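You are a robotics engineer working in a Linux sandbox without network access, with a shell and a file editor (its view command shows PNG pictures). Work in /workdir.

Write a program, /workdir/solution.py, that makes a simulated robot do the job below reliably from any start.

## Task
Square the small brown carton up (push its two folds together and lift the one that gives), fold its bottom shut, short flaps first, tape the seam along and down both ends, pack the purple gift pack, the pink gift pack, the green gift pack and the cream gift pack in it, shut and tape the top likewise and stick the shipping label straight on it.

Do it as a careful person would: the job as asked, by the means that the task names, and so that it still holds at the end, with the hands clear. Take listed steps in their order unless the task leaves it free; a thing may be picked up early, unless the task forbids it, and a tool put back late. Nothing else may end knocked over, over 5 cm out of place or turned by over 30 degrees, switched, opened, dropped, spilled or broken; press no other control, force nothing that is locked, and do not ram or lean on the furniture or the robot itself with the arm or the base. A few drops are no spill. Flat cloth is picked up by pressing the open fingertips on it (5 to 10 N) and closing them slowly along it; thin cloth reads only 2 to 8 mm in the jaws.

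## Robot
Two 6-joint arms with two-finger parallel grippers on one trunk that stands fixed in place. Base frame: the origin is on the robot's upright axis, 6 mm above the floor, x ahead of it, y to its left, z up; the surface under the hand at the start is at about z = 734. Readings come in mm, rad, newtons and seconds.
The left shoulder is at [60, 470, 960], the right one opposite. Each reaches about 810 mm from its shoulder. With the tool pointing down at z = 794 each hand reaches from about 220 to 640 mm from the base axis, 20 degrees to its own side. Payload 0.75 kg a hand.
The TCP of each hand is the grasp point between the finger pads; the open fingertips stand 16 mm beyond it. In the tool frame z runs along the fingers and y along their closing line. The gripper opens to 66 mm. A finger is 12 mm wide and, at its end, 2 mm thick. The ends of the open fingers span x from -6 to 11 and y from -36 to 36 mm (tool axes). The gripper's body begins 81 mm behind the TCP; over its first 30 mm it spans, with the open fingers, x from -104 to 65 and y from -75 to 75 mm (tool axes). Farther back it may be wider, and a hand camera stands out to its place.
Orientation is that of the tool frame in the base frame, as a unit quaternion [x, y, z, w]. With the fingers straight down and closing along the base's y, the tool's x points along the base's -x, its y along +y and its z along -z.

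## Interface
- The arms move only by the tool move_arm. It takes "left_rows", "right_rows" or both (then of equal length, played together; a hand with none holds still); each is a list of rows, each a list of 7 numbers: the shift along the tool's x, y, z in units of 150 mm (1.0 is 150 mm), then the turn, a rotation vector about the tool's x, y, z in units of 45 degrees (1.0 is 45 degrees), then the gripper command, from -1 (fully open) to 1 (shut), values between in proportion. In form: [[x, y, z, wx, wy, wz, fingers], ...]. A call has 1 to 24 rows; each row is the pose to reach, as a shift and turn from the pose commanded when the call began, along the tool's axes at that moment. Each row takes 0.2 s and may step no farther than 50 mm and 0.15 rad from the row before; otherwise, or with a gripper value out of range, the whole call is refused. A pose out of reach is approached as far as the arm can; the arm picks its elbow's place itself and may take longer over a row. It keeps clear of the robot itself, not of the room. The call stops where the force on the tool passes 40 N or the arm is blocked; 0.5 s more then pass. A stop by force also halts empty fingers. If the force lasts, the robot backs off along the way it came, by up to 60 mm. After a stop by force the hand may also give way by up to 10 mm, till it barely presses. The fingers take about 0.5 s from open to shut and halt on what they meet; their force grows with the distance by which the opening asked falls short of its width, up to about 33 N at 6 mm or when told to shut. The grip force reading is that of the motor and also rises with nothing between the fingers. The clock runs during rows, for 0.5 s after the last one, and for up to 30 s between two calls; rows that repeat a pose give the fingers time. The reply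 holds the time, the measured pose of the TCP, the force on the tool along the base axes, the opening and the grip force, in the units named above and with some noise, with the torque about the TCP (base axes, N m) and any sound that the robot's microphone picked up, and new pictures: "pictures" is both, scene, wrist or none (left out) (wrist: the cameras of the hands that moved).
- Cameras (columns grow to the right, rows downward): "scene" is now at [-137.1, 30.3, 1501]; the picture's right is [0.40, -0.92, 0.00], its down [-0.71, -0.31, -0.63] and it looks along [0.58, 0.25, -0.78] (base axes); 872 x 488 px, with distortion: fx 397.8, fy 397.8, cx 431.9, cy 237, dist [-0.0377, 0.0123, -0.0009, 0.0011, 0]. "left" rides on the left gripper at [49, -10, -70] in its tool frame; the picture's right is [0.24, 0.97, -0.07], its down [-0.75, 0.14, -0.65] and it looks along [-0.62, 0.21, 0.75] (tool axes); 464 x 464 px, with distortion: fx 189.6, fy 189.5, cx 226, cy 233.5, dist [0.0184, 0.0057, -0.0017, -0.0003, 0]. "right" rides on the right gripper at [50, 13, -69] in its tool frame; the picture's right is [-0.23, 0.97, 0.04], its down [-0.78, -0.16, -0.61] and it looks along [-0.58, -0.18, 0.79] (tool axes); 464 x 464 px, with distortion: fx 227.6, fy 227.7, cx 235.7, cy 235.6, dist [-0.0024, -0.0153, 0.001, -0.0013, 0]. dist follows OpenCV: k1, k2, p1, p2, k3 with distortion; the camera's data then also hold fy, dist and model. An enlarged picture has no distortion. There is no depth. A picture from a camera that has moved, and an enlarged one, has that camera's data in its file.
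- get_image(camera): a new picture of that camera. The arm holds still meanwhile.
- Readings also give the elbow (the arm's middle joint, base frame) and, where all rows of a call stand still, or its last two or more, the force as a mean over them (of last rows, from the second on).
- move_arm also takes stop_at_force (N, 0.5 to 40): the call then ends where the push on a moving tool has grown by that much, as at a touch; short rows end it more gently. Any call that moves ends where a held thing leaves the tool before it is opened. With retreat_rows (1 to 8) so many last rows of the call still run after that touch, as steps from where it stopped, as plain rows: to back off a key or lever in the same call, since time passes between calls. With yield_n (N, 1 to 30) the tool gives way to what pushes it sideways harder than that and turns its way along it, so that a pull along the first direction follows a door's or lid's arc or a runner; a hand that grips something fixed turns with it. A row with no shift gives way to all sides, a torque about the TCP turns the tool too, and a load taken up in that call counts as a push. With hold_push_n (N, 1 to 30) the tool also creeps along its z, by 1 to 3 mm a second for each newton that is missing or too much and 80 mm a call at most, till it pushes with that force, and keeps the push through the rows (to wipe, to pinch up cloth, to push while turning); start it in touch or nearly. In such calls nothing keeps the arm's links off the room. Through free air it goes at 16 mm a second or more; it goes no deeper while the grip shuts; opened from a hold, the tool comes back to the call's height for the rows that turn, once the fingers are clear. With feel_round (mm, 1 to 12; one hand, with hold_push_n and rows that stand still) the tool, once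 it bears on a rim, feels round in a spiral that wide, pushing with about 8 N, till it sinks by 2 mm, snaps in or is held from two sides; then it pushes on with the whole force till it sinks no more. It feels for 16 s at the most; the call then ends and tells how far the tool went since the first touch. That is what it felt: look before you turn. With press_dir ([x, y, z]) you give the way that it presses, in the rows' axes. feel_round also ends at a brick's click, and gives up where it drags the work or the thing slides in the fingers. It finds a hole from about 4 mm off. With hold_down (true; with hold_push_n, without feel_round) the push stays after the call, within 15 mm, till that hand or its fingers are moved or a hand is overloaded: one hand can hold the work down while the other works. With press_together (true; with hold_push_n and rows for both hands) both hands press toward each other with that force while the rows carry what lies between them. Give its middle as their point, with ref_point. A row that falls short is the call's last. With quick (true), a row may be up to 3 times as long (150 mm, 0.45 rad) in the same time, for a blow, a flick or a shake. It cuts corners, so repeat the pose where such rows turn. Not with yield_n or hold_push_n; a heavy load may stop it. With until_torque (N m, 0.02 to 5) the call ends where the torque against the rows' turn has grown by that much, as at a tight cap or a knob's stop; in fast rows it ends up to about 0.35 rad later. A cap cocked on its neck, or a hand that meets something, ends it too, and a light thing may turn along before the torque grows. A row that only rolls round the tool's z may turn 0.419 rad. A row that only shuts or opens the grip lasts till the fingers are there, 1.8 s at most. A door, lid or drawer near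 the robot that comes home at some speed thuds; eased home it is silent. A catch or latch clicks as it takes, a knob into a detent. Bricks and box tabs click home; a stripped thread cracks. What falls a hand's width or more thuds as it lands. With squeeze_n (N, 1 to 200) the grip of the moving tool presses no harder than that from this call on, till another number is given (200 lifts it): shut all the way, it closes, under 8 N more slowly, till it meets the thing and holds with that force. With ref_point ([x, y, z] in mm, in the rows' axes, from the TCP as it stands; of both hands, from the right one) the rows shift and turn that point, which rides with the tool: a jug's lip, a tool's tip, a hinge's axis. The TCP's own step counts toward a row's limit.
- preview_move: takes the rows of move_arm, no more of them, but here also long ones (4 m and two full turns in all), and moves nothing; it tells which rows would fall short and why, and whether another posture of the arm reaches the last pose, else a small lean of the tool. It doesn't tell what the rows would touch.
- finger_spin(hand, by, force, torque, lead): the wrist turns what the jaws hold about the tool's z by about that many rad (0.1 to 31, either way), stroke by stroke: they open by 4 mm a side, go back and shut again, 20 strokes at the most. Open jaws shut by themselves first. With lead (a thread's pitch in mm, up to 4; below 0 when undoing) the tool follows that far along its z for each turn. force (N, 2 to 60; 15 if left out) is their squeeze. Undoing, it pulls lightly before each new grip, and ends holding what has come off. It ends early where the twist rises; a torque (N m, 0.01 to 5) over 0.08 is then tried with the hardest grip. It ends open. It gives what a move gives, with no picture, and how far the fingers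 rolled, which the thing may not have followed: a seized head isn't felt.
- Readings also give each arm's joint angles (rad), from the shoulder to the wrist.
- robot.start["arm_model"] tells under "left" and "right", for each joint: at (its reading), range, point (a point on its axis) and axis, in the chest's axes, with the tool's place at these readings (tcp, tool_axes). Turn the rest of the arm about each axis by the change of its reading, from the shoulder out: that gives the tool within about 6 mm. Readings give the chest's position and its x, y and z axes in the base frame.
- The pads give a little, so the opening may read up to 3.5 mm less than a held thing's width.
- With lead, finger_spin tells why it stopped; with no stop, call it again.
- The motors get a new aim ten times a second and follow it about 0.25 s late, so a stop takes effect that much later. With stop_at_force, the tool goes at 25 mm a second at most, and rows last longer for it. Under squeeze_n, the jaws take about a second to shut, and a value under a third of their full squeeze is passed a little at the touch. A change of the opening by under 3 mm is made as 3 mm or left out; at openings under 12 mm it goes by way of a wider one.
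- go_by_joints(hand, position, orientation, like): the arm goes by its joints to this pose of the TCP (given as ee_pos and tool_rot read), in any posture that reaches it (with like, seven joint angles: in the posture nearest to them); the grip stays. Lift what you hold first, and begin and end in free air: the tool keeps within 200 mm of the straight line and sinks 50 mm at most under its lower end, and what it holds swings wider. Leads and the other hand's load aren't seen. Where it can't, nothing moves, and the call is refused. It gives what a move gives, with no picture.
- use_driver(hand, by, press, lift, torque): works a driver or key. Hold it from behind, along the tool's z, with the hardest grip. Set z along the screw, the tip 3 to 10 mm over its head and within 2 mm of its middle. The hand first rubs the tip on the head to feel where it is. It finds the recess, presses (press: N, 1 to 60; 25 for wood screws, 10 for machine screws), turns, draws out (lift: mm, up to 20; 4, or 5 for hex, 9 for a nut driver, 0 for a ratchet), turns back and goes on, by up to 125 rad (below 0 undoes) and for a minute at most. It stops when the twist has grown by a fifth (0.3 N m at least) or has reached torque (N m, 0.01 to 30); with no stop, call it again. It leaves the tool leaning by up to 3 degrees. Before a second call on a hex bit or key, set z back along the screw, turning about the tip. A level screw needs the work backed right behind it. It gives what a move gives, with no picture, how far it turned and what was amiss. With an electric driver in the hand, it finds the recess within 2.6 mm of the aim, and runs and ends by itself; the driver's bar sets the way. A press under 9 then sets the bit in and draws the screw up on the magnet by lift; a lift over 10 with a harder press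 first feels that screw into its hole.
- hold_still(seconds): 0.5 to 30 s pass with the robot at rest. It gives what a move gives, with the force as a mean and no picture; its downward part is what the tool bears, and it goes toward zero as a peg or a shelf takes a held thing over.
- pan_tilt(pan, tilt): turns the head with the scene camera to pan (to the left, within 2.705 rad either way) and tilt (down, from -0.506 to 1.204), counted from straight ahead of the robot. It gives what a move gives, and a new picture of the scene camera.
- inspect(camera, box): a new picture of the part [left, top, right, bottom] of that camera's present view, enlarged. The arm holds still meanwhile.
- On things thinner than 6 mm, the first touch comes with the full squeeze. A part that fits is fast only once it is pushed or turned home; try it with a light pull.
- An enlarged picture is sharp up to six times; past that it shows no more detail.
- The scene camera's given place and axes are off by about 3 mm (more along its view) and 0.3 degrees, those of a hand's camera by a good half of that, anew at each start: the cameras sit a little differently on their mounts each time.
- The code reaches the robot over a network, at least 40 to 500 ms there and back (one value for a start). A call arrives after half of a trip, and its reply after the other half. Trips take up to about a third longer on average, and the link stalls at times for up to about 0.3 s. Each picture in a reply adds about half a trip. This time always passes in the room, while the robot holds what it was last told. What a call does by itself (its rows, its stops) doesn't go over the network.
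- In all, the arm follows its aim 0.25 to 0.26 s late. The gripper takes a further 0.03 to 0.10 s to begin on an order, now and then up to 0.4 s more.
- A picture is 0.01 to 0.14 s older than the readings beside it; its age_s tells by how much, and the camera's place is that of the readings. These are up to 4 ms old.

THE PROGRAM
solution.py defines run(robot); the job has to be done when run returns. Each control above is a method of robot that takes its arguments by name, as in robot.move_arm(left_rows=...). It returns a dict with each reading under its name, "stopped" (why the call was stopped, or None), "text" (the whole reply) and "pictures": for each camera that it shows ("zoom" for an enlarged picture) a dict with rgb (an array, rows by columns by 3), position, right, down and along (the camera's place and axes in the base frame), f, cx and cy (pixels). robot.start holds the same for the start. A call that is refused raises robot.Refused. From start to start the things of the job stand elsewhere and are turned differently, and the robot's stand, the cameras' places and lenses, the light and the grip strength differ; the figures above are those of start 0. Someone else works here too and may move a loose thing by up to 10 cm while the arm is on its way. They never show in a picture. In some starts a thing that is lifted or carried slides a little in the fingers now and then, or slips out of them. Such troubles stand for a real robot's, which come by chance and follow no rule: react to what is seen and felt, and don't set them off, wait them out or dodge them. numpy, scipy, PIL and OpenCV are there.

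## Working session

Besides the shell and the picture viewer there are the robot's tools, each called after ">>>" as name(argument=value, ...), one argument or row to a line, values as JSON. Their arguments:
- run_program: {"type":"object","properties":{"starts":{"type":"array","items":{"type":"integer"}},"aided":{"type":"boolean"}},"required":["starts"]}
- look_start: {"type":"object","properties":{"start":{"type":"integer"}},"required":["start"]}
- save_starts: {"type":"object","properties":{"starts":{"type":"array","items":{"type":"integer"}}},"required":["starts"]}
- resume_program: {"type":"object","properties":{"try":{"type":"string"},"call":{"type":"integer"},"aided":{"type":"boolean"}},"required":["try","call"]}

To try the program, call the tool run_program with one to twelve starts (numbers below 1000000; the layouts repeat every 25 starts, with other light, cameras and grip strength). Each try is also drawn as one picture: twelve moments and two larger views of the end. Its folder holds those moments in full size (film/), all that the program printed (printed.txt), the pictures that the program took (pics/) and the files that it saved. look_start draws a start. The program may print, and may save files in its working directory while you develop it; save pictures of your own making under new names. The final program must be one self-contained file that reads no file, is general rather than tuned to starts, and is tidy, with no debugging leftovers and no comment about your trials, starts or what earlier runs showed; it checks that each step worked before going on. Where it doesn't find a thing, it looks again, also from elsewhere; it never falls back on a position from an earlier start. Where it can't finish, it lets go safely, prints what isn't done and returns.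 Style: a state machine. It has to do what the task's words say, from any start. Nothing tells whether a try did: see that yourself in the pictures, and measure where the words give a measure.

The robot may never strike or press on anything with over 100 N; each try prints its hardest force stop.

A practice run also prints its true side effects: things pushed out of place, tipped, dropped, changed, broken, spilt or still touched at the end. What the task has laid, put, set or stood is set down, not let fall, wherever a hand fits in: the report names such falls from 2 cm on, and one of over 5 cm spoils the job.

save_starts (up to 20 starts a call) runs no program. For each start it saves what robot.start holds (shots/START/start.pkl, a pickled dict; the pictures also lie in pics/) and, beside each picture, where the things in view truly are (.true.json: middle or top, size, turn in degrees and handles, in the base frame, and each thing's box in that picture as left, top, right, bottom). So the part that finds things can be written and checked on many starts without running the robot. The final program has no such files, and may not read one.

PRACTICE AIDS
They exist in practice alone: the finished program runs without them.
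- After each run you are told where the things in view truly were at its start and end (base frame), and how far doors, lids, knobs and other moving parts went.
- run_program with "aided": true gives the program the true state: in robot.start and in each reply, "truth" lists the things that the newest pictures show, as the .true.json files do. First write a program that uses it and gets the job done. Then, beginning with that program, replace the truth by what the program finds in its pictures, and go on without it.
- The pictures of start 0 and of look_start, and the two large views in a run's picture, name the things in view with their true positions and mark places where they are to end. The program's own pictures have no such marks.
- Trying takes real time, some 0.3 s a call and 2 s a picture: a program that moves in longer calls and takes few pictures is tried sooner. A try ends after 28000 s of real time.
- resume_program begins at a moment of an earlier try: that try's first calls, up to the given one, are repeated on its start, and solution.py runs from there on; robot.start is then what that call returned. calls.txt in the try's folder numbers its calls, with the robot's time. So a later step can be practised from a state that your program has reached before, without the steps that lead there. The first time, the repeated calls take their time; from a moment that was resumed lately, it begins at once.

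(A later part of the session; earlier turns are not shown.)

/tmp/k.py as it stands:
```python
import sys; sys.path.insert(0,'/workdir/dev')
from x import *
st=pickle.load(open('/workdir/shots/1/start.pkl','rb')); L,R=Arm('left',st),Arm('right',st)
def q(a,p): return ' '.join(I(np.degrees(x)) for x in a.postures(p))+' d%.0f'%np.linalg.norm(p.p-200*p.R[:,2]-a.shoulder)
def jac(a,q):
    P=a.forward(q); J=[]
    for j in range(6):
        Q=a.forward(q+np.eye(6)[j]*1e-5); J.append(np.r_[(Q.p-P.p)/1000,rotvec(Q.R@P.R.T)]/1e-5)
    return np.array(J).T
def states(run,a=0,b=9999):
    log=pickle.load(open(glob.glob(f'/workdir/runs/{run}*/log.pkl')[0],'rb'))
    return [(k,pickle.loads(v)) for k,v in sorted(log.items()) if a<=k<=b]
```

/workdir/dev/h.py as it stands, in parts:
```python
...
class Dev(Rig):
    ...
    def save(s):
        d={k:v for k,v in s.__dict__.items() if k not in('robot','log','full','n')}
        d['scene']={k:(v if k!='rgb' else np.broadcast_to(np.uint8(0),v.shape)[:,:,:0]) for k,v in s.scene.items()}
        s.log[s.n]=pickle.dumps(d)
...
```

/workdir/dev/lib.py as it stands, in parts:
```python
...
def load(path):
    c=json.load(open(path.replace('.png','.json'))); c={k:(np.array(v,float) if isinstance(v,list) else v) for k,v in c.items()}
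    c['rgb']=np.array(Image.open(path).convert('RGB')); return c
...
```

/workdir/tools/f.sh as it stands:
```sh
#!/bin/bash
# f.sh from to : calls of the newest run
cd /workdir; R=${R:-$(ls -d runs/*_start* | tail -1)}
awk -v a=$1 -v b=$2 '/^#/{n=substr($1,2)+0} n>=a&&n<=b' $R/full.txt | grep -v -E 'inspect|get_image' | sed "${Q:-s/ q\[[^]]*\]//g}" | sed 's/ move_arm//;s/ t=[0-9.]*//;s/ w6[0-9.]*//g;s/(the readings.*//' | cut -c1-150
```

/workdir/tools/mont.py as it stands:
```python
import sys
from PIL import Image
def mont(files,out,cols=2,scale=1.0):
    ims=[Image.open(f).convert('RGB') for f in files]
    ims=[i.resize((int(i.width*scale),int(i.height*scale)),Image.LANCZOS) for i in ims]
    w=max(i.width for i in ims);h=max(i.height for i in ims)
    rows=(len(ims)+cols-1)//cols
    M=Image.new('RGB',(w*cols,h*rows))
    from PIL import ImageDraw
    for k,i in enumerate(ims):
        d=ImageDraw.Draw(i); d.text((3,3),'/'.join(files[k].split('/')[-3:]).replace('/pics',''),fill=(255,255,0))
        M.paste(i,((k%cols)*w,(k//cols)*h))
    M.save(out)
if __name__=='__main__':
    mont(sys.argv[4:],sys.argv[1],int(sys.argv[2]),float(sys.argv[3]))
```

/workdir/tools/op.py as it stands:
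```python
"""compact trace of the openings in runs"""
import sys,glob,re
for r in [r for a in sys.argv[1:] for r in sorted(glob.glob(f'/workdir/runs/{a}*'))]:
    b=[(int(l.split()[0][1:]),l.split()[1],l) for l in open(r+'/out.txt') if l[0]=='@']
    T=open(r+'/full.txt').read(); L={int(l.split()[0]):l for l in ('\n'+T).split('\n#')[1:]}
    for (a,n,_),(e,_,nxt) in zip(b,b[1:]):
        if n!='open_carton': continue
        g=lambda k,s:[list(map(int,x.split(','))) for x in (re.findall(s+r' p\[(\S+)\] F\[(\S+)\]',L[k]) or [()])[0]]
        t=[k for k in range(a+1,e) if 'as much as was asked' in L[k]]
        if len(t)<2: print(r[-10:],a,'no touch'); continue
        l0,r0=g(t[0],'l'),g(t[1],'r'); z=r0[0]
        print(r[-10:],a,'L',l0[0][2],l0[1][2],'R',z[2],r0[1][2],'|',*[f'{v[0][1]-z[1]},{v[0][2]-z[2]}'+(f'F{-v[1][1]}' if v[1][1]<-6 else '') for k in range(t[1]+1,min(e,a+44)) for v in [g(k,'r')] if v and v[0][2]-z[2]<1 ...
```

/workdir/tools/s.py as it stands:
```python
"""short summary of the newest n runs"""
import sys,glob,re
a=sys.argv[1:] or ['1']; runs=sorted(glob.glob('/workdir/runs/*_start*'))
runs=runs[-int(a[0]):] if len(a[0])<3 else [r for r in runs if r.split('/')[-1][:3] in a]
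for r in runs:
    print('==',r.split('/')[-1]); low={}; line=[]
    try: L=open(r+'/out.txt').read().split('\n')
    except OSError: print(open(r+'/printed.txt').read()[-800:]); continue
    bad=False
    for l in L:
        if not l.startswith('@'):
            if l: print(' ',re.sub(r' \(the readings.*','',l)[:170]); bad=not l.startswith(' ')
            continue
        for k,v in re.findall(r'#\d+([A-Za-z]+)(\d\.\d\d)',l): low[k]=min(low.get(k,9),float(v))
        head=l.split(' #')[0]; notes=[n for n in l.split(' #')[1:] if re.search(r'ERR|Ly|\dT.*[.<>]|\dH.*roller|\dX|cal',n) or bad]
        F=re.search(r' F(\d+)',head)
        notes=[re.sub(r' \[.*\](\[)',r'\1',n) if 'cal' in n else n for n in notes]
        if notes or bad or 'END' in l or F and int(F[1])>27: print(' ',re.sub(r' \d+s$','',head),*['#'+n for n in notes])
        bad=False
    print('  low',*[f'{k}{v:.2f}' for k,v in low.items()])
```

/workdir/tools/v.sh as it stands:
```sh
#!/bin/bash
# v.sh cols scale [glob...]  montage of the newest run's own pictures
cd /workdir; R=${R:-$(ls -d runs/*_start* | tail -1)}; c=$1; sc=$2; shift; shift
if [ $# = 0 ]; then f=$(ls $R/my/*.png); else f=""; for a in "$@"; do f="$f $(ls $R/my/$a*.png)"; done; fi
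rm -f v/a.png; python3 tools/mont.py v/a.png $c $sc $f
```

>>> run_program(
  starts=[3,5,6,7,8],
  aided=true,
)

```text
start 3: the program ran to its end; ended at 937 s after 375 calls; force stops 0; side effects: none; picture: runs/096_start3/film.png
truly, at the start (base frame, mm): small brown carton middle [440.0, 53.0, 743.0], turned -102.0 degrees; purple gift pack middle [334.0, 389.0, 758.0], turned -87.0 degrees; small brown carton inside top [396.0, 62.0, 830.0], turned -102.0 degrees; pink gift pack middle [662.0, 220.0, 758.0], turned -79.0 degrees; green gift pack middle [549.0, 341.0, 758.0], turned -75.0 degrees; cream gift pack middle [423.0, 346.0, 758.0], turned -83.0 degrees; shipping label middle [712.0, -182.0, 817.0], turned -95.0 degrees; small brown carton back bottom flap middle [314.0, -94.0, 753.0], turned to 0.0 degrees (shut 90.0, open 0.0); small brown carton back wall middle [405.0, -113.0, 753.0], turned to 178.0 degrees (shut 90.0, open 0.0); small brown carton front bottom flap middle [348.0, 72.0, 743.0], turned to 0.0 degrees (shut 90.0, open 0.0); small brown carton left bottom flap middle [359.0, 106.0, 750.0], turned to 0.0 degrees (shut 90.0, open 0.0); small brown carton left wall middle [447.0, 88.0, 750.0], turned to 2.0 degrees (shut 90.0, open 0.0); small brown carton back top flap middle [497.0, -132.0, 753.0], turned to 0.0 degrees (shut 90.0, open 0.0); small brown carton front top flap middle [532.0, 34.0, 743.0], turned to 0.0 degrees (shut 90.0, open 0.0); small brown carton left top flap middle [535.0, 69.0, 750.0], turned to 0.0 degrees (shut 90.0, open 0.0); red tape gun middle [481.0, -341.0, 770.0], turned 18.0 degrees
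truly, at the end (base frame, mm): small brown carton middle [359.0, -71.0, 878.0], turned -29.0 degrees; purple gift pack middle [334.0, 389.0, 758.0], turned -87.0 degrees; small brown carton inside top [400.0, 5.0, 923.0], turned -29.0 degrees; pink gift pack middle [662.0, 220.0, 758.0], turned -79.0 degrees; green gift pack middle [549.0, 341.0, 758.0], turned -75.0 degrees; cream gift pack middle [423.0, 346.0, 758.0], turned -83.0 degrees; shipping label middle [712.0, -182.0, 817.0], turned -95.0 degrees; red tape gun middle [480.0, -338.0, 770.0], turned 21.0 degrees
truly, parts that move: small brown carton back bottom flap turns from 90 (shut) to 0 (open) degrees: 0 at the start, -6 to 89.3 on the way, 56.1 at the end; small brown carton back wall turns from 90 (shut) to 0 (open) degrees: 178 at the start, 69.6 to 178 on the way, 92.3 at the end; small brown carton front bottom flap turns from 90 (shut) to 0 (open) degrees: 0 at the start, -5.8 to 90.3 on the way, 53.4 at the end; small brown carton left bottom flap turns from 90 (shut) to 0 (open) degrees: 0 at the start, -2.1 to 162.4 on the way, 90 at the end; small brown carton left wall turns from 90 (shut) to 0 (open) degrees: 2 at the start, 2 to 110.4 on the way, 87.7 at the end; small brown carton back top flap turns from 90 (shut) to 0 (open) degrees: 0 at the start, -1 to 2.5 on the way, 2.5 at the end; small brown carton front top flap turns from 90 (shut) to 0 (open) degrees: 0 at the start, -8.2 to 2.8 on the way, -2.2 at the end; small brown carton left top flap turns from 90 (shut) to 0 (open) degrees: 0 at the start, 0 to 0.1 on the way, 0.1 at the end

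start 5: the program ran to its end; ended at 1172 s after 518 calls; force stops 0; side effects: none; picture: runs/096_start5/film.png
truly, at the start (base frame, mm): small brown carton middle [456.0, 94.0, 746.0], turned -96.0 degrees; purple gift pack middle [474.0, 351.0, 762.0], turned 89.0 degrees; small brown carton inside top [412.0, 99.0, 833.0], turned -96.0 degrees; pink gift pack middle [366.0, 351.0, 762.0], turned 92.0 degrees; green gift pack middle [558.0, 314.0, 762.0], turned -84.0 degrees; cream gift pack middle [667.0, 352.0, 762.0], turned -129.0 degrees; shipping label middle [675.0, -242.0, 820.0], turned -112.0 degrees; small brown carton back bottom flap middle [344.0, -65.0, 756.0], turned to 0.0 degrees (shut 90.0, open 0.0); small brown carton back wall middle [437.0, -75.0, 756.0], turned to 178.0 degrees (shut 90.0, open 0.0); small brown carton front bottom flap middle [363.0, 104.0, 746.0], turned to 0.0 degrees (shut 90.0, open 0.0); small brown carton left bottom flap middle [371.0, 139.0, 753.0], turned to 0.0 degrees (shut 90.0, open 0.0); small brown carton left wall middle [460.0, 128.0, 753.0], turned to 2.0 degrees (shut 90.0, open 0.0); small brown carton back top flap middle [530.0, -86.0, 756.0], turned to 0.0 degrees (shut 90.0, open 0.0); small brown carton front top flap middle [550.0, 83.0, 746.0], turned to 0.0 degrees (shut 90.0, open 0.0); small brown carton left top flap middle [550.0, 118.0, 753.0], turned to 0.0 degrees (shut 90.0, open 0.0)
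truly, at the end (base frame, mm): small brown carton middle [392.0, -6.0, 797.0], turned -178.0 degrees; purple gift pack middle [331.0, 80.0, 769.0], turned 93.0 degrees; small brown carton inside top [389.0, 81.0, 752.0], turned -178.0 degrees; pink gift pack middle [394.0, 81.0, 766.0], turned 92.0 degrees; green gift pack middle [318.0, 84.0, 805.0], turned -87.0 degrees; cream gift pack middle [382.0, 83.0, 803.0], turned -89.0 degrees; shipping label middle [394.0, 43.0, 850.0], turned -85.0 degrees; red tape gun middle [464.0, -432.0, 774.0], turned -8.0 degrees; small brown carton back wall middle [384.0, 168.0, 797.0], turned to 90.9 degrees (shut 90.0, open 0.0); small brown carton back top flap middle [385.0, 124.0, 848.0], turned to 90.2 degrees (shut 90.0, open 0.0); white liner pad middle [479.0, -692.0, 758.0], turned -90.0 degrees
truly, parts that move: small brown carton back bottom flap turns from 90 (shut) to 0 (open) degrees: 0 at the start, -10.8 to 90.3 on the way, 90 at the end; small brown carton back wall turns from 90 (shut) to 0 (open) degrees: 178 at the start, 82.6 to 178 on the way, 90.9 at the end; small brown carton front bottom flap turns from 90 (shut) to 0 (open) degrees: 0 at the start, -10.6 to 90.3 on the way, 90 at the end; small brown carton left bottom flap turns from 90 (shut) to 0 (open) degrees: 0 at the start, -0.7 to 162 on the way, 89.7 at the end; small brown carton left wall turns from 90 (shut) to 0 (open) degrees: 2 at the start, 2 to 97.4 on the way, 89.1 at the end; small brown carton back top flap turns from 90 (shut) to 0 (open) degrees: 0 at the start, -45.1 to 90.2 on the way, 90.2 at the end; small brown carton front top flap turns from 90 (shut) to 0 (open) degrees: 0 at the start, -46.5 to 90.3 on the way, 90.1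 at the end; small brown carton left top flap turns from 90 (shut) to 0 (open) degrees: 0 at the start, 0 to 161.4 on the way, 89.9 at the end

start 6: the program ran to its end; ended at 786 s after 415 calls; force stops 0; side effects: none; picture: runs/096_start6/film.png
truly, at the start (base frame, mm): small brown carton middle [354.0, 74.0, 749.0], turned -92.0 degrees; purple gift pack middle [530.0, 365.0, 766.0], turned -71.0 degrees; small brown carton inside top [309.0, 76.0, 836.0], turned -92.0 degrees; pink gift pack middle [256.0, 331.0, 766.0], turned -67.0 degrees; green gift pack middle [412.0, 406.0, 766.0], turned 58.0 degrees; cream gift pack middle [561.0, 96.0, 766.0], turned -92.0 degrees; shipping label middle [582.0, -240.0, 822.0], turned -92.0 degrees; small brown carton back wall middle [347.0, -95.0, 759.0], turned to 178.0 degrees (shut 90.0, open 0.0); small brown carton back top flap middle [441.0, -99.0, 759.0], turned to 0.0 degrees (shut 90.0, open 0.0); small brown carton back bottom flap middle [253.0, -92.0, 759.0], turned to 0.0 degrees (shut 90.0, open 0.0); small brown carton left wall middle [355.0, 109.0, 756.0], turned to 2.0 degrees (shut 90.0, open 0.0); small brown carton front top flap middle [448.0, 71.0, 749.0], turned to 0.0 degrees (shut 90.0, open 0.0); small brown carton front bottom flap middle [260.0, 78.0, 749.0], turned to 0.0 degrees (shut 90.0, open 0.0); small brown carton left top flap middle [445.0, 106.0, 756.0], turned to 0.0 degrees (shut 90.0, open 0.0); small brown carton left bottom flap middle [265.0, 113.0, 756.0], turned to 0.0 degrees (shut 90.0, open 0.0); label feeder middle [608.0, -241.0, 785.0], turned -92.0 degrees
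truly, at the end (base frame, mm): small brown carton middle [341.0, -56.0, 800.0], turned 155.0 degrees; purple gift pack middle [324.0, 61.0, 773.0], turned -113.0 degrees; small brown carton inside top [378.0, 22.0, 755.0], turned 155.0 degrees; pink gift pack middle [256.0, 331.0, 766.0], turned -67.0 degrees; green gift pack middle [412.0, 406.0, 766.0], turned 58.0 degrees; cream gift pack middle [561.0, 96.0, 766.0], turned -92.0 degrees; shipping label middle [582.0, -240.0, 822.0], turned -92.0 degrees; red tape gun middle [376.0, -387.0, 776.0], turned 67.0 degrees; white liner pad middle [424.0, -694.0, 760.0], turned -86.0 degrees; small brown carton back top flap middle [423.0, 118.0, 889.0], turned to -25.1 degrees (shut 90.0, open 0.0); small brown carton right top flap middle [267.0, 75.0, 890.0], turned to -0.4 degrees (shut 90.0, open 0.0); small brown carton front top flap middle [332.0, -74.0, 889.0], turned to -26.9 degrees (shut 90.0, open 0.0)
truly, parts that move: small brown carton back wall turns from 90 (shut) to 0 (open) degrees: 178 at the start, 68.9 to 178 on the way, 90.1 at the end; small brown carton back top flap turns from 90 (shut) to 0 (open) degrees: 0 at the start, -44.8 to 1.9 on the way, -25.1 at the end; small brown carton back bottom flap turns from 90 (shut) to 0 (open) degrees: 0 at the start, -16.4 to 90 on the way, 89.9 at the end; small brown carton left wall turns from 90 (shut) to 0 (open) degrees: 2 at the start, 2 to 111.1 on the way, 89.9 at the end; small brown carton front top flap turns from 90 (shut) to 0 (open) degrees: 0 at the start, -47.1 to 2.6 on the way, -26.9 at the end; small brown carton front bottom flap turns from 90 (shut) to 0 (open) degrees: 0 at the start, -18.3 to 90.3 on the way, 90.1 at the end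; small brown carton left top flap turns from 90 (shut) to 0 (open) degrees: 0 at the start, -0.4 to 0 on the way, -0.4 at the end; small brown carton left bottom flap turns from 90 (shut) to 0 (open) degrees: 0 at the start, -1.4 to 162.7 on the way, 89.8 at the end

start 7: the program ran to its end; ended at 962 s after 491 calls; force stops 0; side effects: order carton front top is still touched; order carton back top is still touched; picture: runs/096_start7/film.png
truly, at the start (base frame, mm): small brown carton middle [364.0, 170.0, 742.0], turned -86.0 degrees; purple gift pack middle [247.0, 386.0, 759.0], turned -74.0 degrees; small brown carton inside top [319.0, 167.0, 829.0], turned -86.0 degrees; pink gift pack middle [539.0, 482.0, 759.0], turned 85.0 degrees; green gift pack middle [560.0, 296.0, 759.0], turned -101.0 degrees; cream gift pack middle [409.0, 393.0, 759.0], turned -30.0 degrees; shipping label middle [624.0, -118.0, 816.0], turned -86.0 degrees; small brown carton back bottom flap middle [282.0, -6.0, 752.0], turned to 0.0 degrees (shut 90.0, open 0.0); small brown carton back wall middle [375.0, 0.0, 752.0], turned to 178.0 degrees (shut 90.0, open 0.0); small brown carton front bottom flap middle [270.0, 163.0, 742.0], turned to 0.0 degrees (shut 90.0, open 0.0); small brown carton left bottom flap middle [272.0, 198.0, 749.0], turned to 0.0 degrees (shut 90.0, open 0.0); small brown carton left wall middle [361.0, 205.0, 749.0], turned to 2.0 degrees (shut 90.0, open 0.0); small brown carton back top flap middle [469.0, 7.0, 752.0], turned to 0.0 degrees (shut 90.0, open 0.0); small brown carton front top flap middle [457.0, 176.0, 742.0], turned to 0.0 degrees (shut 90.0, open 0.0); small brown carton left top flap middle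 [451.0, 211.0, 749.0], turned to 0.0 degrees (shut 90.0, open 0.0); pink ribbon reel middle [642.0, 483.0, 751.0], turned -82.0 degrees
truly, at the end (base frame, mm): small brown carton middle [345.0, -62.0, 793.0], turned 155.0 degrees; purple gift pack middle [327.0, 40.0, 766.0], turned -116.0 degrees; green gift pack middle [319.0, 47.0, 802.0], turned -115.0 degrees; cream gift pack middle [377.0, 21.0, 799.0], turned -117.0 degrees; shipping label middle [624.0, -118.0, 816.0], turned -86.0 degrees; small brown carton front top flap middle [363.0, -23.0, 844.0], turned to 89.9 degrees (shut 90.0, open 0.0); small brown carton back top flap middle [401.0, 56.0, 844.0], turned to 89.0 degrees (shut 90.0, open 0.0); small brown carton right top flap middle [310.0, 50.0, 840.0], turned to 89.7 degrees (shut 90.0, open 0.0); small brown carton left top flap middle [453.0, -16.0, 840.0], turned to 89.7 degrees (shut 90.0, open 0.0); small brown carton back wall middle [419.0, 95.0, 793.0], turned to 89.8 degrees (shut 90.0, open 0.0); small brown carton right wall middle [271.0, 68.0, 793.0], turned to 90.2 degrees (shut 90.0, open 0.0); small brown carton front bottom flap middle [363.0, -23.0, 742.0], turned to 90.0 degrees (shut 90.0, open 0.0); small brown carton back bottom flap middle [401.0, 56.0, 742.0], turned to 90.0 degrees (shut 90.0, open 0.0); small brown carton left bottom flap middle [453.0, -16.0, 746.0], turned to 89.7 degrees (shut 90.0, open 0.0); small brown carton left wall middle [492.0, -35.0, 793.0], turned to 90.2 degrees (shut 90.0, open 0.0); red tape gun middle [328.0, -422.0, 768.0], turned 141.0 degrees
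truly, parts that move: small brown carton back bottom flap turns from 90 (shut) to 0 (open) degrees: 0 at the start, -3.5 to 90.3 on the way, 90 at the end; small brown carton back wall turns from 90 (shut) to 0 (open) degrees: 178 at the start, 75.7 to 178 on the way, 89.8 at the end; small brown carton front bottom flap turns from 90 (shut) to 0 (open) degrees: 0 at the start, -3.3 to 90.3 on the way, 90 at the end; small brown carton left bottom flap turns from 90 (shut) to 0 (open) degrees: 0 at the start, -0.4 to 163 on the way, 89.7 at the end; small brown carton left wall turns from 90 (shut) to 0 (open) degrees: 2 at the start, 2 to 104.3 on the way, 90.2 at the end; small brown carton back top flap turns from 90 (shut) to 0 (open) degrees: 0 at the start, -47 to 89.5 on the way, 89 at the end; small brown carton front top flap turns from 90 (shut) to 0 (open) degrees: 0 at the start, -48.3 to 90.3 on the way, 89.9 at the end; small brown carton left top flap turns from 90 (shut) to 0 (open) degrees: 0 at the start, 0 to 158.6 on the way, 89.7 at the end

start 8: the program ran to its end; ended at 998 s after 508 calls; force stops 0; side effects: none; picture: runs/096_start8/film.png
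truly, at the start (base frame, mm): small brown carton middle [396.0, 60.0, 732.0], turned -76.0 degrees; purple gift pack middle [262.0, 321.0, 748.0], turned -103.0 degrees; small brown carton inside top [353.0, 49.0, 819.0], turned -76.0 degrees; pink gift pack middle [352.0, 308.0, 748.0], turned -78.0 degrees; green gift pack middle [598.0, 334.0, 748.0], turned -50.0 degrees; cream gift pack middle [468.0, 358.0, 748.0], turned -102.0 degrees; shipping label middle [670.0, -206.0, 806.0], turned -91.0 degrees; small brown carton left bottom flap middle [300.0, 73.0, 739.0], turned to 0.0 degrees (shut 90.0, open 0.0); small brown carton front bottom flap middle [305.0, 38.0, 732.0], turned to 0.0 degrees (shut 90.0, open 0.0); small brown carton back bottom flap middle [345.0, -127.0, 742.0], turned to 0.0 degrees (shut 90.0, open 0.0); small brown carton left wall middle [388.0, 94.0, 739.0], turned to 2.0 degrees (shut 90.0, open 0.0); small brown carton back wall middle [437.0, -105.0, 742.0], turned to 178.0 degrees (shut 90.0, open 0.0); small brown carton left top flap middle [475.0, 116.0, 739.0], turned to 0.0 degrees (shut 90.0, open 0.0); small brown carton front top flap middle [487.0, 82.0, 732.0], turned to 0.0 degrees (shut 90.0, open 0.0); small brown carton back top flap middle [528.0, -83.0, 742.0], turned to 0.0 degrees (shut 90.0, open 0.0); pink ribbon reel middle [660.0, 396.0, 742.0], turned -86.0 degrees
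truly, at the end (base frame, mm): small brown carton middle [391.0, -4.0, 783.0], turned -176.0 degrees; purple gift pack middle [325.0, 77.0, 755.0], turned -85.0 degrees; small brown carton inside top [384.0, 83.0, 738.0], turned -176.0 degrees; pink gift pack middle [386.0, 82.0, 751.0], turned -87.0 degrees; green gift pack middle [313.0, 75.0, 790.0], turned -87.0 degrees; cream gift pack middle [376.0, 82.0, 786.0], turned -87.0 degrees; shipping label middle [381.0, 43.0, 836.0], turned -85.0 degrees; red tape gun middle [492.0, -395.0, 759.0], turned 1.0 degrees; small brown carton back wall middle [379.0, 170.0, 783.0], turned to 89.7 degrees (shut 90.0, open 0.0); small brown carton back top flap middle [382.0, 127.0, 833.0], turned to 90.2 degrees (shut 90.0, open 0.0)
truly, parts that move: small brown carton left bottom flap turns from 90 (shut) to 0 (open) degrees: 0 at the start, -1.8 to 161.2 on the way, 89.7 at the end; small brown carton front bottom flap turns from 90 (shut) to 0 (open) degrees: 0 at the start, -4.5 to 90.3 on the way, 90 at the end; small brown carton back bottom flap turns from 90 (shut) to 0 (open) degrees: 0 at the start, -5 to 90.1 on the way, 90 at the end; small brown carton left wall turns from 90 (shut) to 0 (open) degrees: 2 at the start, 2 to 103.5 on the way, 90.3 at the end; small brown carton back wall turns from 90 (shut) to 0 (open) degrees: 178 at the start, 76.5 to 178 on the way, 89.7 at the end; small brown carton left top flap turns from 90 (shut) to 0 (open) degrees: 0 at the start, 0 to 158.7 on the way, 89.9 at the end; small brown carton front top flap turns from 90 (shut) to 0 (open) degrees: 0 at the start, -43.1 to 90.3 on the way, 90.1 at the end; small brown carton back top flap turns from 90 (shut) to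 0 (open) degrees: 0 at the start, -42.9 to 90.3 on the way, 90.2 at the end
```

```bash
cd /workdir; python3 tools/s.py 5; python3 tools/op.py 096
```

```text
== 096_start3
  @19 calibrate_arms F8 #42cal0.63[-3,-5,-1]
  @111 check_opened F5 #114Ly0.58 th19[4,-1,-1]
  @138 check_bottom_short_flaps F14 #141C0.70[98,95,-3,0] ERR [5,-2,0] yaw-0.1 th0.1 [3,-1,0,0]
  @141 turn_carton F10 #142C0.70 ERR [5,-2,0] yaw-0.1 th0.0 [2,-1,0,0]
  straighten_gun: the tape gun sits askew in the hand
  @188 straighten_gun F18 #190H0.82[1,0,-4][0,28,-1]rollerErr[-1,-10,-6] #194H0.90[-1,1,-1][1,15,-1]rollerErr[4,0,1]
  @217 straighten_gun F17 #219H0.83[3,0,-2][0,24,-1]rollerErr[3,-2,1] #223H0.85[0,2,-2][0,7,-2]rollerErr[4,1,0]
  lay_tape: the tape did not take
  @223 lay_tape F18
  @254 straighten_gun F17 #256H0.90[-3,-1,-4][1,1,0]rollerErr[6,2,1] #258H0.89[-2,0,-3][1,0,0]rollerErr[7,1,0]
  lay_tape: the tape did not take
  @258 lay_tape F18
  @287 straighten_gun F18 #289H0.88[-2,-1,-4][1,1,0]rollerErr[4,2,1] #291H0.88[-2,0,-4][0,1,-1]rollerErr[4,-1,0]
  lay_tape: the tape did not take
  @291 lay_tape F18
  @320 straighten_gun F17 #322H0.88[-4,-1,-4][1,1,0]rollerErr[6,1,1] #324H0.85[-3,1,-3][1,0,0]rollerErr[7,0,0]
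  lay_tape: the tape did not take
  @324 lay_tape F18
  @353 straighten_gun F18 #355H0.89[-3,-1,-4][1,1,0]rollerErr[6,3,1] #357H0.87[-3,1,-4][1,1,0]rollerErr[6,3,0]
  lay_tape: the tape did not take
  @357 lay_tape F19
  @375 END ['shut and tape its bottom']
  low f0.53 p0.36 g0.76 S0.59 l0.55 cal0.63 Ly0.58 C0.60 H0.82
== 096_start5
  @19 calibrate_arms F9 #43cal0.66[2,1,-3]
  @112 check_opened F4 #115Ly0.61 th19[4,3,-1]
  @189 straighten_gun F16 #191H0.85[-2,-1,-1][1,0,-1]rollerErr[5,6,1] #193H0.86[-2,-1,-1][1,0,-1]rollerErr[6,7,0]
  @234 check_tape F14 #235C0.56[89,90,26,65] ERR [3,3,0] yaw0.5 th0.7 [0,0,-65,0]
  @255 check_flipped F8 #260C0.71 ERR [6,2,0] yaw0.2 th-0.4 [0,0,0,0]
  @260 spread_flaps F9 #261C0.74[-1,1,-2,2] ERR [6,2,0] yaw0.2 th-0.3 [0,0,0,0] #273C0.74[-1,1,-29,-25] ERR [5,2,0] yaw0.1 th-0.4 [-1,0,-2,0]
  @273 pack_gift F11 #274C0.76 ERR [6,2,1] yaw0.2 th-0.1 [-1,0,-2,0]
  @293 pack_gift F14 #294C0.74 ERR [6,2,1] yaw0.2 th0.2 [0,0,-2,0]
  @312 pack_gift F12 #313C0.71 ERR [6,2,1] yaw0.2 th0.1 [1,0,-2,0]
     #343 L657 !! stopped in row 6 (left hand): the held thing left the tool
  pack_gift: stopped in row 6 (left hand): the held thing left the tool
  @333 pack_gift F15 #334C0.71 ERR [5,2,1] yaw0.2 th-0.0 [-1,0,-2,0] #335p0.38 #340S0.56[5,11,0]
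  @348 pack_gift F16 #349C0.73 ERR [5,2,1] yaw0.2 th-0.2 [-1,0,-2,0]
  @370 fold_top_flaps F16 #371C0.73[-1,2,-28,-25] ERR [5,2,1] yaw0.2 th-0.2 [-1,0,-2,1]
  @425 straighten_gun F17 #427H0.88[-4,-2,-1][1,1,-1]rollerErr[7,6,1] #429H0.86[-3,0,-1][0,1,-1]rollerErr[5,5,0]
  @479 clear_feeder F18 #480C0.57 ERR [6,2,1] yaw0.1 th-1.1 [0,0,0,0]
  @491 take_label F9 #502X0.00
  @516 check_label F0 #518X0.68 #518X0.84[5,2,0]yaw2.1
  @518 END []
  low f0.49 p0.28 g0.77 S0.49 l0.69 cal0.66 Ly0.61 C0.53 H0.57 X0.00
== 096_start6
  @19 calibrate_arms F7 #39cal0.45[9,-11,2]
  @108 check_opened F5 #111Ly0.67 th17[3,-6,2]
  @119 check_standing F4 #121C0.73th12 ERR [1,-8,4] yaw-0.8 th0.1 [0,0,0,0]
  @121 square_carton F16 #126C0.78th12 ERR [1,-8,4] yaw-0.8 th0.1 [0,0,0,0]
  @136 check_bottom_short_flaps F15 #139C0.77[92,93,-5,-3] ERR [2,-6,4] yaw0.0 th0.2 [1,1,0,0]
  @139 turn_carton F13 #140C0.75 ERR [2,-6,4] yaw0.0 th0.2 [1,1,0,0] #148C0.70 ERR [1,-7,3] yaw0.2 th0.1 [0,0,0,0]
  @148 fold_bottom_long_flaps F11 #149C0.71[84,91,-6,0] ERR [1,-7,3] yaw0.3 th0.2 [0,0,0,0] #161C0.71[82,90,90,44] ERR [2,-7,3] yaw-0.1 th0.5 [-8,0,0,0]
  @161 hold_lid F16 #173C0.67[89,90,87,89] ERR [2,-7,3] yaw-0.1 th-0.1 [-1,0,-3,0]
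  @185 straighten_gun F15 #187H0.85[-2,-1,-3][0,1,-1]rollerErr[14,-8,4] #189H0.85[-1,-1,-4][1,1,0]rollerErr[14,-12,4]
  check_tape: tape covers 100% of the seam, 0% and 100% of the ends
  @230 check_tape F12 #231C0.56[90,91,23,66] ERR [-1,-5,3] yaw-0.0 th2.3 [0,0,-67,0] #232T========= #232T...... #236T=#
  @239 hold_lid F15 #249C0.60 ERR [2,-7,3] yaw-0.1 th0.1 [0,1,-2,-1]
  @261 straighten_gun F15 #263H0.86[-3,-1,-2][0,1,-1]rollerErr[13,-6,4] #265H0.83[-3,0,-3][0,0,-1]rollerErr[12,-10,4]
  @306 check_tape F13 #307C0.56[90,89,23,66] ERR [0,-6,3] yaw0.1 th2.4 [0,0,-67,0]
  @314 flip_carton F22 #315C0.60 ERR [0,-5,3] yaw0.1 th2.2 [0,0,-1,0]
  @327 check_flipped F8 #332C0.80 ERR [6,-9,3] yaw0.0 th-1.8 [0,0,-1,0]
  @332 spread_flaps F14 #333C0.81[0,0,-2,1] ERR [6,-8,3] yaw0.0 th-1.8 [0,0,-1,0] #345C0.74[-1,1,-30,-25] ERR [6,-9,4] yaw-0.3 th-1.7 [0,0,-3,0]
  @345 pack_gift F10 #346C0.78 ERR [5,-8,4] yaw-0.2 th-2.0 [0,0,-3,1] #356C0.77 ERR [2,-7,4] yaw-0.4 th-0.0 [0,-1,-3,0]
  pack_gift: a thing is no longer where it was
  @365 pack_gift F5 #366C0.79 ERR [5,-8,4] yaw-0.2 th-1.5 [0,0,-3,0] #367p0.39 #371S0.25[0,-12,4]
  pack_gift: a thing is no longer where it was
  @375 pack_gift F4 #376C0.78 ERR [5,-8,4] yaw-0.3 th-2.0 [0,0,-2,0] #377p0.39 #381S0.26[1,-12,4]
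  pack_gift: a thing is no longer where it was
  @385 pack_gift F5 #386C0.76 ERR [4,-8,4] yaw-0.1 th-1.9 [0,0,-2,0] #387p0.39 #391S0.26[0,-12,4]
  pack_gift: a thing is no longer where it was
  @395 pack_gift F5 #396C0.76 ERR [5,-8,5] yaw-0.3 th-1.7 [0,0,-3,0] #397p0.39 #401S0.19[2,-11,4]
  pack_gift: a thing is no longer where it was
  @405 pack_gift F6 #406C0.76 ERR [5,-8,5] yaw-0.3 th-1.8 [0,0,-3,1] #407p0.39 #411S0.21[2,-11,4]
  @415 END ['pack the pink gift pack']
  low f0.46 p0.35 g0.72 S0.19 l0.53 cal0.45 Ly0.67 C0.56 H0.46
== 096_start7
  @19 calibrate_arms F8 #40cal0.60[-3,4,0]
  @109 check_opened F5 #112Ly0.60 th18[2,0,-3]
  check_bottom_short_flaps: the short flaps do not stay down
  @137 check_bottom_short_flaps F13 #140C0.68[91,81,-2,-1]
  @150 check_bottom_short_flaps F14 #153C0.69[98,86,-3,-1] ERR [3,1,-1] yaw0.7 th-0.3 [1,-11,0,0]
  @153 turn_carton F14 #154C0.69 ERR [3,1,-1] yaw0.6 th-0.2 [1,-12,0,0] #162C0.64 ERR [2,1,-1] yaw0.0 th0.1 [0,-11,0,0]
  @162 fold_bottom_long_flaps F11 #175C0.70[97,90,85,46] ERR [2,0,-1] yaw-0.4 th0.4 [7,1,-1,0]
  straighten_gun: the tape gun sits askew in the hand
  @200 straighten_gun F17 #202H0.84[1,0,-1][0,45,-1]rollerErr[3,-5,0] #206H0.87[1,0,-1][0,45,-1]rollerErr[3,-5,-2]
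     #229 L457 !! right hand out of reach: row 2 (row 2: the arm can't take that pose from this posture; short by 4.0 mm and 0.07 rad)
     #230 swing
  @230 straighten_gun F16 #232H0.83[-2,-1,-3][-2,-3,-1]rollerErr[-3,-16,-2] #234H0.87[-1,-1,-4][-2,-3,-1]rollerErr[-4,-16,-5]
  @271 check_tape F14 #272C0.57[90,90,28,65] ERR [3,0,-1] yaw-0.3 th-0.1 [0,0,-62,0]
     #449 L484 !! heard: thud stopped in row 12 (right hand): the held thing left the tool
  straighten_gun: stopped in row 12 (right hand): the held thing left the tool
  @448 straighten_gun F5
  take_gun: the tape gun is not to be seen
  @451 take_gun F4 #453g0.12 #454S0.18[52,-28,0] #455g0.11 #456S0.18 #458g0.12 #459S0.19
  take_gun: the tape gun is not to be seen
  @461 take_gun F4 #463g0.12 #464S0.16[51,-29,0] #465g0.12 #466S0.16[45,-39,0] #468g0.12 #469S0.15
  take_gun: the tape gun is not to be seen
  @471 take_gun F4 #473g0.12 #474S0.16[51,-29,0] #475g0.12 #476S0.17[47,-37,0] #478g0.12 #479S0.18
  take_gun: the tape gun is not to be seen
  @481 take_gun F5 #483g0.12 #484S0.20[52,-28,0] #485g0.12 #486S0.15[47,-37,0] #488g0.12 #489S0.17
  @491 END ['shut and tape its top']
  low f0.51 p0.34 g0.11 S0.15 l0.65 cal0.60 Ly0.60 C0.55 H0.63
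== 096_start8
  @19 calibrate_arms F8 #40cal0.65[5,4,2]
  @111 check_opened F4 #114Ly0.68 th18[3,1,1]
  @188 straighten_gun F16 #190H0.87[-2,-1,-1][1,2,0]rollerErr[4,7,0] #192H0.85[-2,0,-1][1,2,0]rollerErr[4,3,1]
  @415 straighten_gun F17 #417H0.87[-3,-1,-2][1,2,0]rollerErr[4,6,1] #419H0.85[-3,0,-2][1,2,0]rollerErr[5,2,2]
  @461 check_tape F9 #462C0.53[90,90,27,65] ERR [7,0,3] yaw0.4 th-1.3 [0,0,0,0]
  @469 clear_feeder F15 #470C0.59 ERR [5,0,3] yaw0.7 th-2.2 [0,0,0,0]
  @481 take_label F10 #492X-0.02
  @506 check_label F0 #508X0.69 #508X0.84[-6,1,0]yaw-0.1
  @508 END []
  low f0.55 p0.28 g0.77 S0.51 l0.61 cal0.65 Ly0.68 C0.52 H0.64 X0.69
096_start3 82 L 753 6 R 755 6 | 2,10 6,9 18,6F8 20,6F8 20,6F12 21,11F13 23,24F17 28,49F12 36,70F16 48,93F18 57,105F24 78,129F11 => ['th19']
096_start5 83 L 756 4 R 758 3 | 3,10 5,9 20,6F8 20,6F12 22,13F13 24,27F18 30,50F11 37,72F16 50,95F16 58,106F21 => ['th19']
096_start6 79 L 760 4 R 767 4 | 3,10 6,8 21,5F11 24,13F11 26,26F14 27,46F14 31,65F22 52,93F12 61,107F20 77,125F16 => ['th17']
096_start7 80 L 754 5 R 752 5 | 2,10 5,9 17,7F8 19,6F9 19,6F13 20,10F12 23,25F11 28,47F14 36,70F17 48,92F18 56,104F22 => ['th18']
096_start8 80 L 748 3 R 748 3 | 2,9 5,10 23,7F9 24,6F12 26,13F14 29,27F16 34,50F8 42,71F14 54,94F16 65,110F17 81,127F16 => ['th18']
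```

```bash
cd /workdir && export R=runs/096_start3; cat tools/k.py | head -20; tools/f.sh 251 266; echo; export R=runs/096_start5; tools/f.sh 194 200;  export R=runs/096_start8; tools/f.sh 193 199; export R=runs/096_start6; tools/f.sh 190 196; export R=runs/096_start7; tools/f.sh 235 240
```

```text
import sys; sys.path.insert(0,'/workdir/dev')
from h import *
st=pickle.load(open('/workdir/shots/1/start.pkl','rb')); L,R=Arm('left',st),Arm('right',st)
def q(a,p): return ' '.join(I(np.degrees(x)) for x in a.postures(p))+' d%.0f'%np.linalg.norm(p.p-200*p.R[:,2]-a.shoulder)
def jac(a,q):
    P=a.forward(q); J=[]
    for j in range(6):
        Q=a.forward(q+np.eye(6)[j]*1e-5); J.append(np.r_[(Q.p-P.p)/1000,rotvec(Q.R@P.R.T)]/1e-5)
    return np.array(J).T
def states(run,a=0,b=9999):
    log=pickle.load(open(glob.glob(f'/workdir/runs/{run}*/log.pkl')[0],'rb'))
    return [(k,pickle.loads(v)) for k,v in sorted(log.items()) if a<=k<=b]
#251 L447 r p[462,-370,776] F[-6,-1,5] w21.8
#252 L453 r p[452,-373,886] F[0,1,-9] w21.8
#253 L457 r p[536,-375,1022] F[8,2,-4] w21.8
#254 L457 r p[518,-390,1124] F[8,1,-4] w21.8
#255 L484 r p[345,-275,1131] F[4,2,-5] w21.8
#257 L484 r p[451,-216,1155] F[-6,-3,-7] w21.8
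#259 L484 r p[562,-116,1058] F[1,2,-2] w21.8
#260 L484 r p[528,-105,1059] F[13,2,-7] w21.8
#261 L484 r p[525,-104,1059] F[13,1,-7] w22.0
#262 L484 r p[521,-101,1059] F[12,0,-7] w22.3
#263 L484 r p[517,-99,1101] F[4,-2,-9] w22.5
#264 L484 r p[531,-172,1150] F[9,4,-4] w21.8
#265 L521 r p[517,-391,1122] F[8,1,-5] w21.8
#266 L523 r p[501,-372,941] F[-6,-1,-4] w21.8

#194 L484 r p[568,-110,1060] F[1,2,-2] w21.8
#195 L484 r p[534,-97,1063] F[12,1,-7] w21.8
   !! ['heard: rip']
#196 L484 r p[531,-96,1062] F[12,1,-6] w22.0
#197 L484 r p[527,-94,1063] F[12,2,-6] w22.2
#198 L484 r p[522,-92,1106] F[4,-2,-8] w22.2
   !! ['heard: rip, rip']
#199 L484 r p[439,-50,1120] F[5,4,0] w21.8
   !! ['heard: rip']
#200 L484 r p[365,-15,1088] F[5,4,0] w21.8
   !! ['heard: rip']
#193 L484 r p[565,-115,1048] F[0,0,0] w21.8
#194 L484 r p[531,-102,1050] F[12,1,-6] w21.8
#195 L484 r p[529,-102,1050] F[11,1,-6] w21.9
#196 L484 r p[524,-99,1050] F[12,1,-6] w22.3
#197 L484 r p[520,-97,1093] F[3,-1,-8] w22.4
   !! ['heard: rip, rip']
#198 L484 r p[437,-53,1110] F[5,3,0] w21.8
   !! ['heard: rip']
#199 L484 r p[365,-15,1075] F[4,3,1] w21.9
   !! ['heard: rip']
#190 L484 r p[557,-117,1068] F[1,1,-2] w21.6
#191 L484 r p[525,-105,1069] F[12,1,-6] w22.8
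#192 L484 r p[520,-103,1111] F[3,-1,-9] w22.8
   !! ['heard: rip, rip']
#193 L484 r p[436,-58,1131] F[5,4,-1] w21.6
   !! ['heard: rip']
#194 L484 r p[364,-20,1094] F[5,4,1] w21.6
   !! ['heard: rip']
#195 L484 r p[330,-1,1093] F[5,4,2] w21.6
   !! ['heard: rip, rip']
#196 L507 l p[420,33,952] F[0,0,2] w0.0
#235 L484 r p[571,-114,1044] F[0,0,-1] w21.6
#236 L484 r p[537,-103,1046] F[13,1,-7] w22.1
#237 L484 r p[533,-100,1087] F[5,-2,-9] w22.1
   !! ['heard: rip, rip']
#238 L484 r p[458,-64,1101] F[12,2,-3] w22.3
   !! ['heard: rip']
#239 L484 r p[376,-22,1070] F[5,4,-1] w23.0
#240 L484 r p[340,-5,1069] F[5,4,-1] w23.0
   !! ['heard: rip, rip']
```

```bash
cd /workdir && export R=runs/096_start3; grep -B1 heard $R/full.txt | sed 's/ q\[[^]]*\]//g' | cut -c1-120; tools/f.sh 184 194;  tools/f.sh 214 230; ls $R/film; python3 - <<'E'
from PIL import Image
import glob
R='/workdir/runs/096_start3/'
ims=[Image.open(R+f'my/{n}.png').convert('RGB') for n in('190_right','223_right','258_right')]+[Image.open('/workdir/runs/096_start5/my/193_right.png').convert('RGB')]
f=sorted(glob.glob(R+'film/*.png')); 
W=Image.new('RGB',(1856,464+488))
for i,m in enumerate(ims): W.paste(m,(464*i,0))
for i,p in enumerate(f[-2:]): m=Image.open(p).convert('RGB'); m.thumbnail((928,488)); W.paste(m,(928*i,464))
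W.save('/workdir/v/a.png')
E
```

```text
#293 L484 move_arm r p[527,-105,1059] F[13,1,-6] w21.8
   !! ['heard: rip']
--
#297 L484 move_arm r p[531,-171,1150] F[10,3,-4] w21.8
   !! ['heard: snap']
--
#326 L484 move_arm r p[528,-105,1058] F[12,1,-6] w22.0
   !! ['heard: rip']
--
#330 L484 move_arm r p[532,-171,1149] F[9,2,-4] w21.8
   !! ['heard: snap']
--
#359 L484 move_arm r p[527,-105,1058] F[12,1,-6] w22.0
   !! ['heard: rip']
--
#363 L484 move_arm r p[531,-171,1149] F[9,4,-4] w21.8
   !! ['heard: snap']
#184 L446 r p[453,-371,775] F[-6,-2,0] w50.0
#185 L447 r p[453,-371,775] F[-6,-2,3] w22.7
#186 L453 r p[444,-374,886] F[0,0,-9] w21.8
#187 L457 r p[534,-376,1027] F[8,3,-4] w21.8
#188 L457 r p[518,-390,1123] F[8,3,-4] w21.8
#189 L484 r p[345,-275,1130] F[4,1,-6] w21.8
#191 L484 r p[421,-176,1117] F[2,3,0] w21.8
#192 L484 r p[431,-207,1114] F[3,2,-7] w21.8
#193 L484 r p[453,-212,1153] F[-1,-1,-8] w21.8
#214 L447 r p[460,-372,776] F[-4,-2,2] w21.8
#215 L453 r p[449,-375,885] F[0,0,-9] w21.8
#216 L457 r p[536,-378,1028] F[8,2,-4] w21.8
#217 L457 r p[517,-390,1123] F[7,1,-4] w21.8
#218 L484 r p[344,-275,1129] F[4,1,-6] w21.8
#220 L484 r p[419,-175,1115] F[1,2,-1] w21.8
#221 L484 r p[431,-206,1110] F[2,2,-8] w22.0
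#222 L484 r p[453,-212,1153] F[0,0,-8] w22.0
#224 L484 r p[561,-114,1061] F[2,1,-1] w22.0
#225 L484 r p[526,-101,1062] F[12,2,-5] w21.8
#226 L484 r p[523,-100,1062] F[12,2,-5] w21.8
#227 L484 r p[521,-99,1062] F[13,2,-4] w22.0
#228 L484 r p[517,-97,1062] F[12,1,-4] w22.1
#229 L484 r p[513,-95,1062] F[13,2,-5] w22.5
#230 L484 r p[509,-94,1104] F[4,-2,-9] w22.5
00_0s.png
01_21s.png
02_99s.png
03_127s.png
04_149s.png
05_237s.png
06_368s.png
07_446s.png
08_544s.png
09_655s.png
10_840s.png
11_937s.png
```

View /workdir/v/a.png

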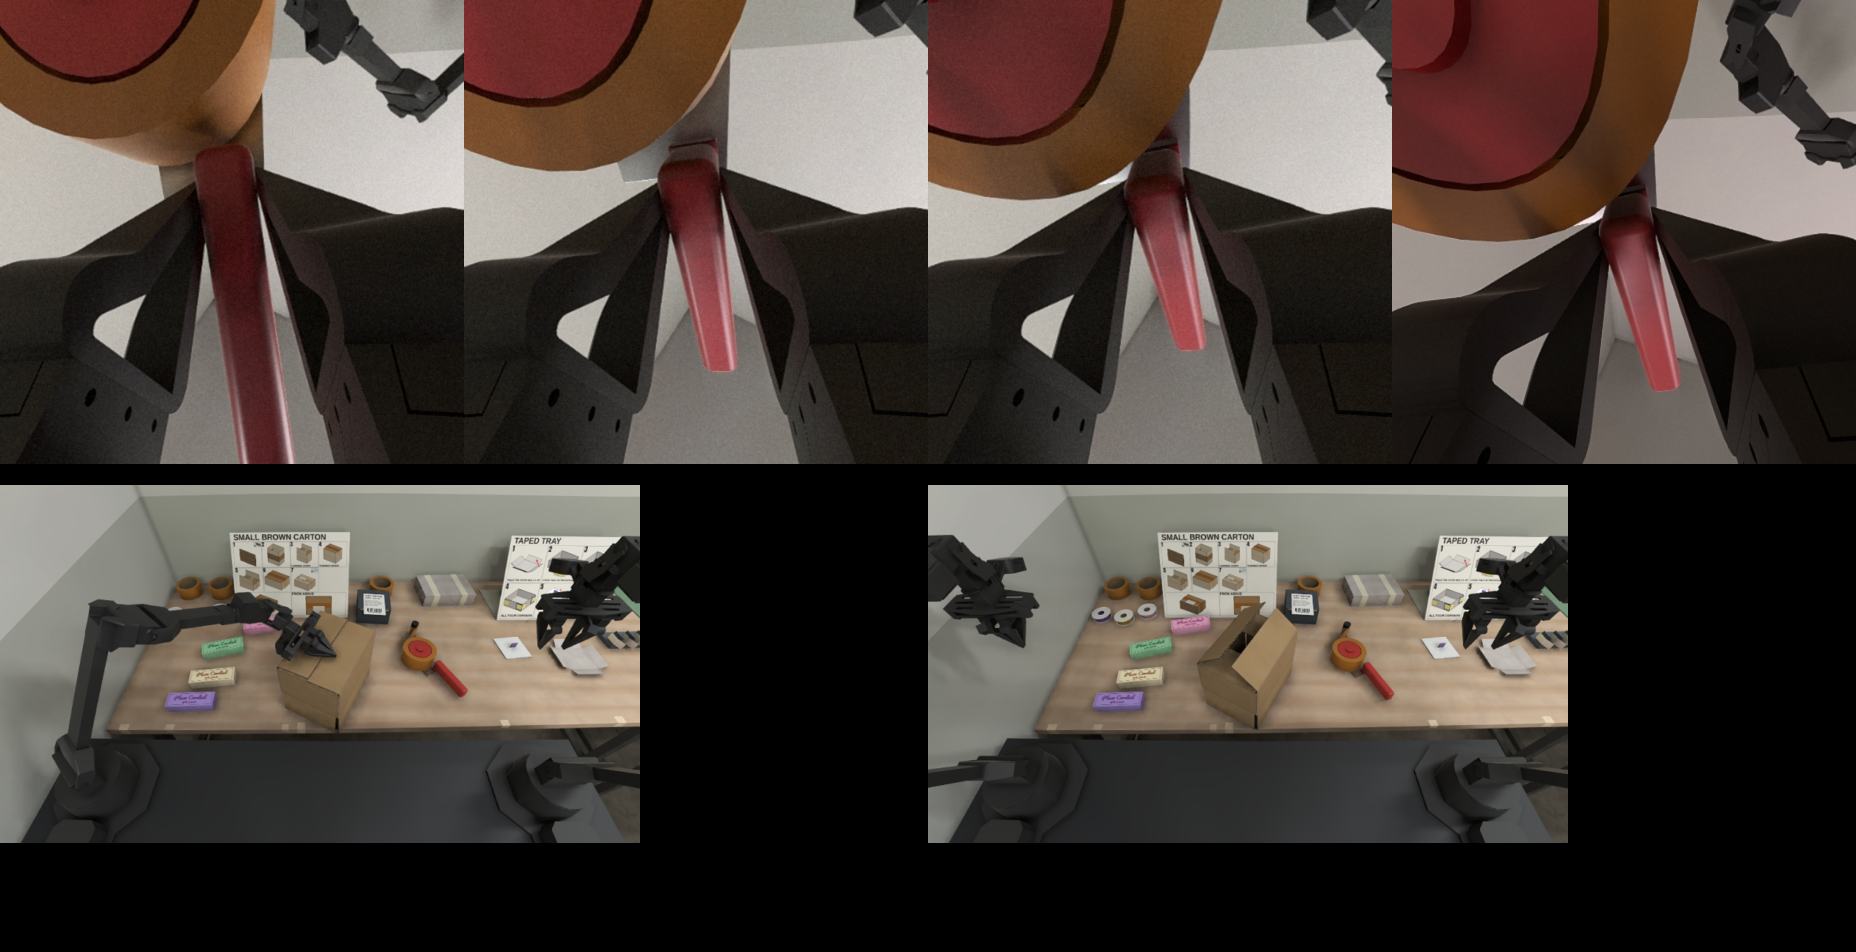

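```bash
cd /workdir && export R=runs/096_start7; tools/f.sh 196 206; tools/f.sh 444 451; python3 - <<'E'
import json,glob
for n in('191','454'):
  for f in glob.glob(f'/workdir/runs/096_start7/my/{n}_*.json'):
    d=json.load(open(f)); print(n,d['truth'].get('red tape gun'))
E
tools/v.sh 2 1 191_ 454_ 453_ 202_
```

```text
#196 L446 r p[398,-320,774] F[-3,-2,1] w49.9
#197 L447 r p[397,-320,774] F[-4,-1,4] w21.9
#198 L453 r p[388,-324,884] F[0,0,-8] w21.6
#199 L457 r p[513,-369,1033] F[7,2,-4] w21.6
#200 L457 r p[519,-392,1118] F[6,3,-5] w21.6
#201 L484 r p[358,-275,1127] F[-1,0,-8] w21.6
#203 L484 r p[434,-176,1102] F[2,1,-8] w21.6
#204 L484 r p[443,-205,1109] F[2,1,-9] w21.6
#205 L484 r p[466,-210,1152] F[-1,0,-8] w21.6
#444 L446 r p[398,-321,772] F[-2,-1,-2] w49.9
#445 L447 r p[398,-320,772] F[-2,0,0] w21.6
#446 L453 r p[388,-327,878] F[0,0,-9] w21.6
#447 L457 r p[515,-352,1007] F[8,1,-5] w21.6
#448 L457 r p[520,-389,1114] F[8,2,-4] w21.6
#449 L484 r p[358,-247,1052] F[0,0,1] w0.0
   !! ['heard: thud', 'stopped in row 12 (right hand): the held thing left the tool; the commanded pose is now the measured one']
#450 L55 r p[368,-490,1048] F[1,1,-3] w0.0
#451 L55 r p[281,-469,1078] F[1,1,-4] w0.0
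454 {'name': 'red tape gun', 'centre': [328.0, -422.0, 768.0], 'size': [307.0, 125.0, 58.0], 'yaw': 141.0, 'tilt': 176, 'foot_top_z': [727.0, 808.0], 'handles': [[389.0, -494.0, 761.0]]}ls: cannot access 'runs/096_start7/my/191_*.png': No such file or directory
```

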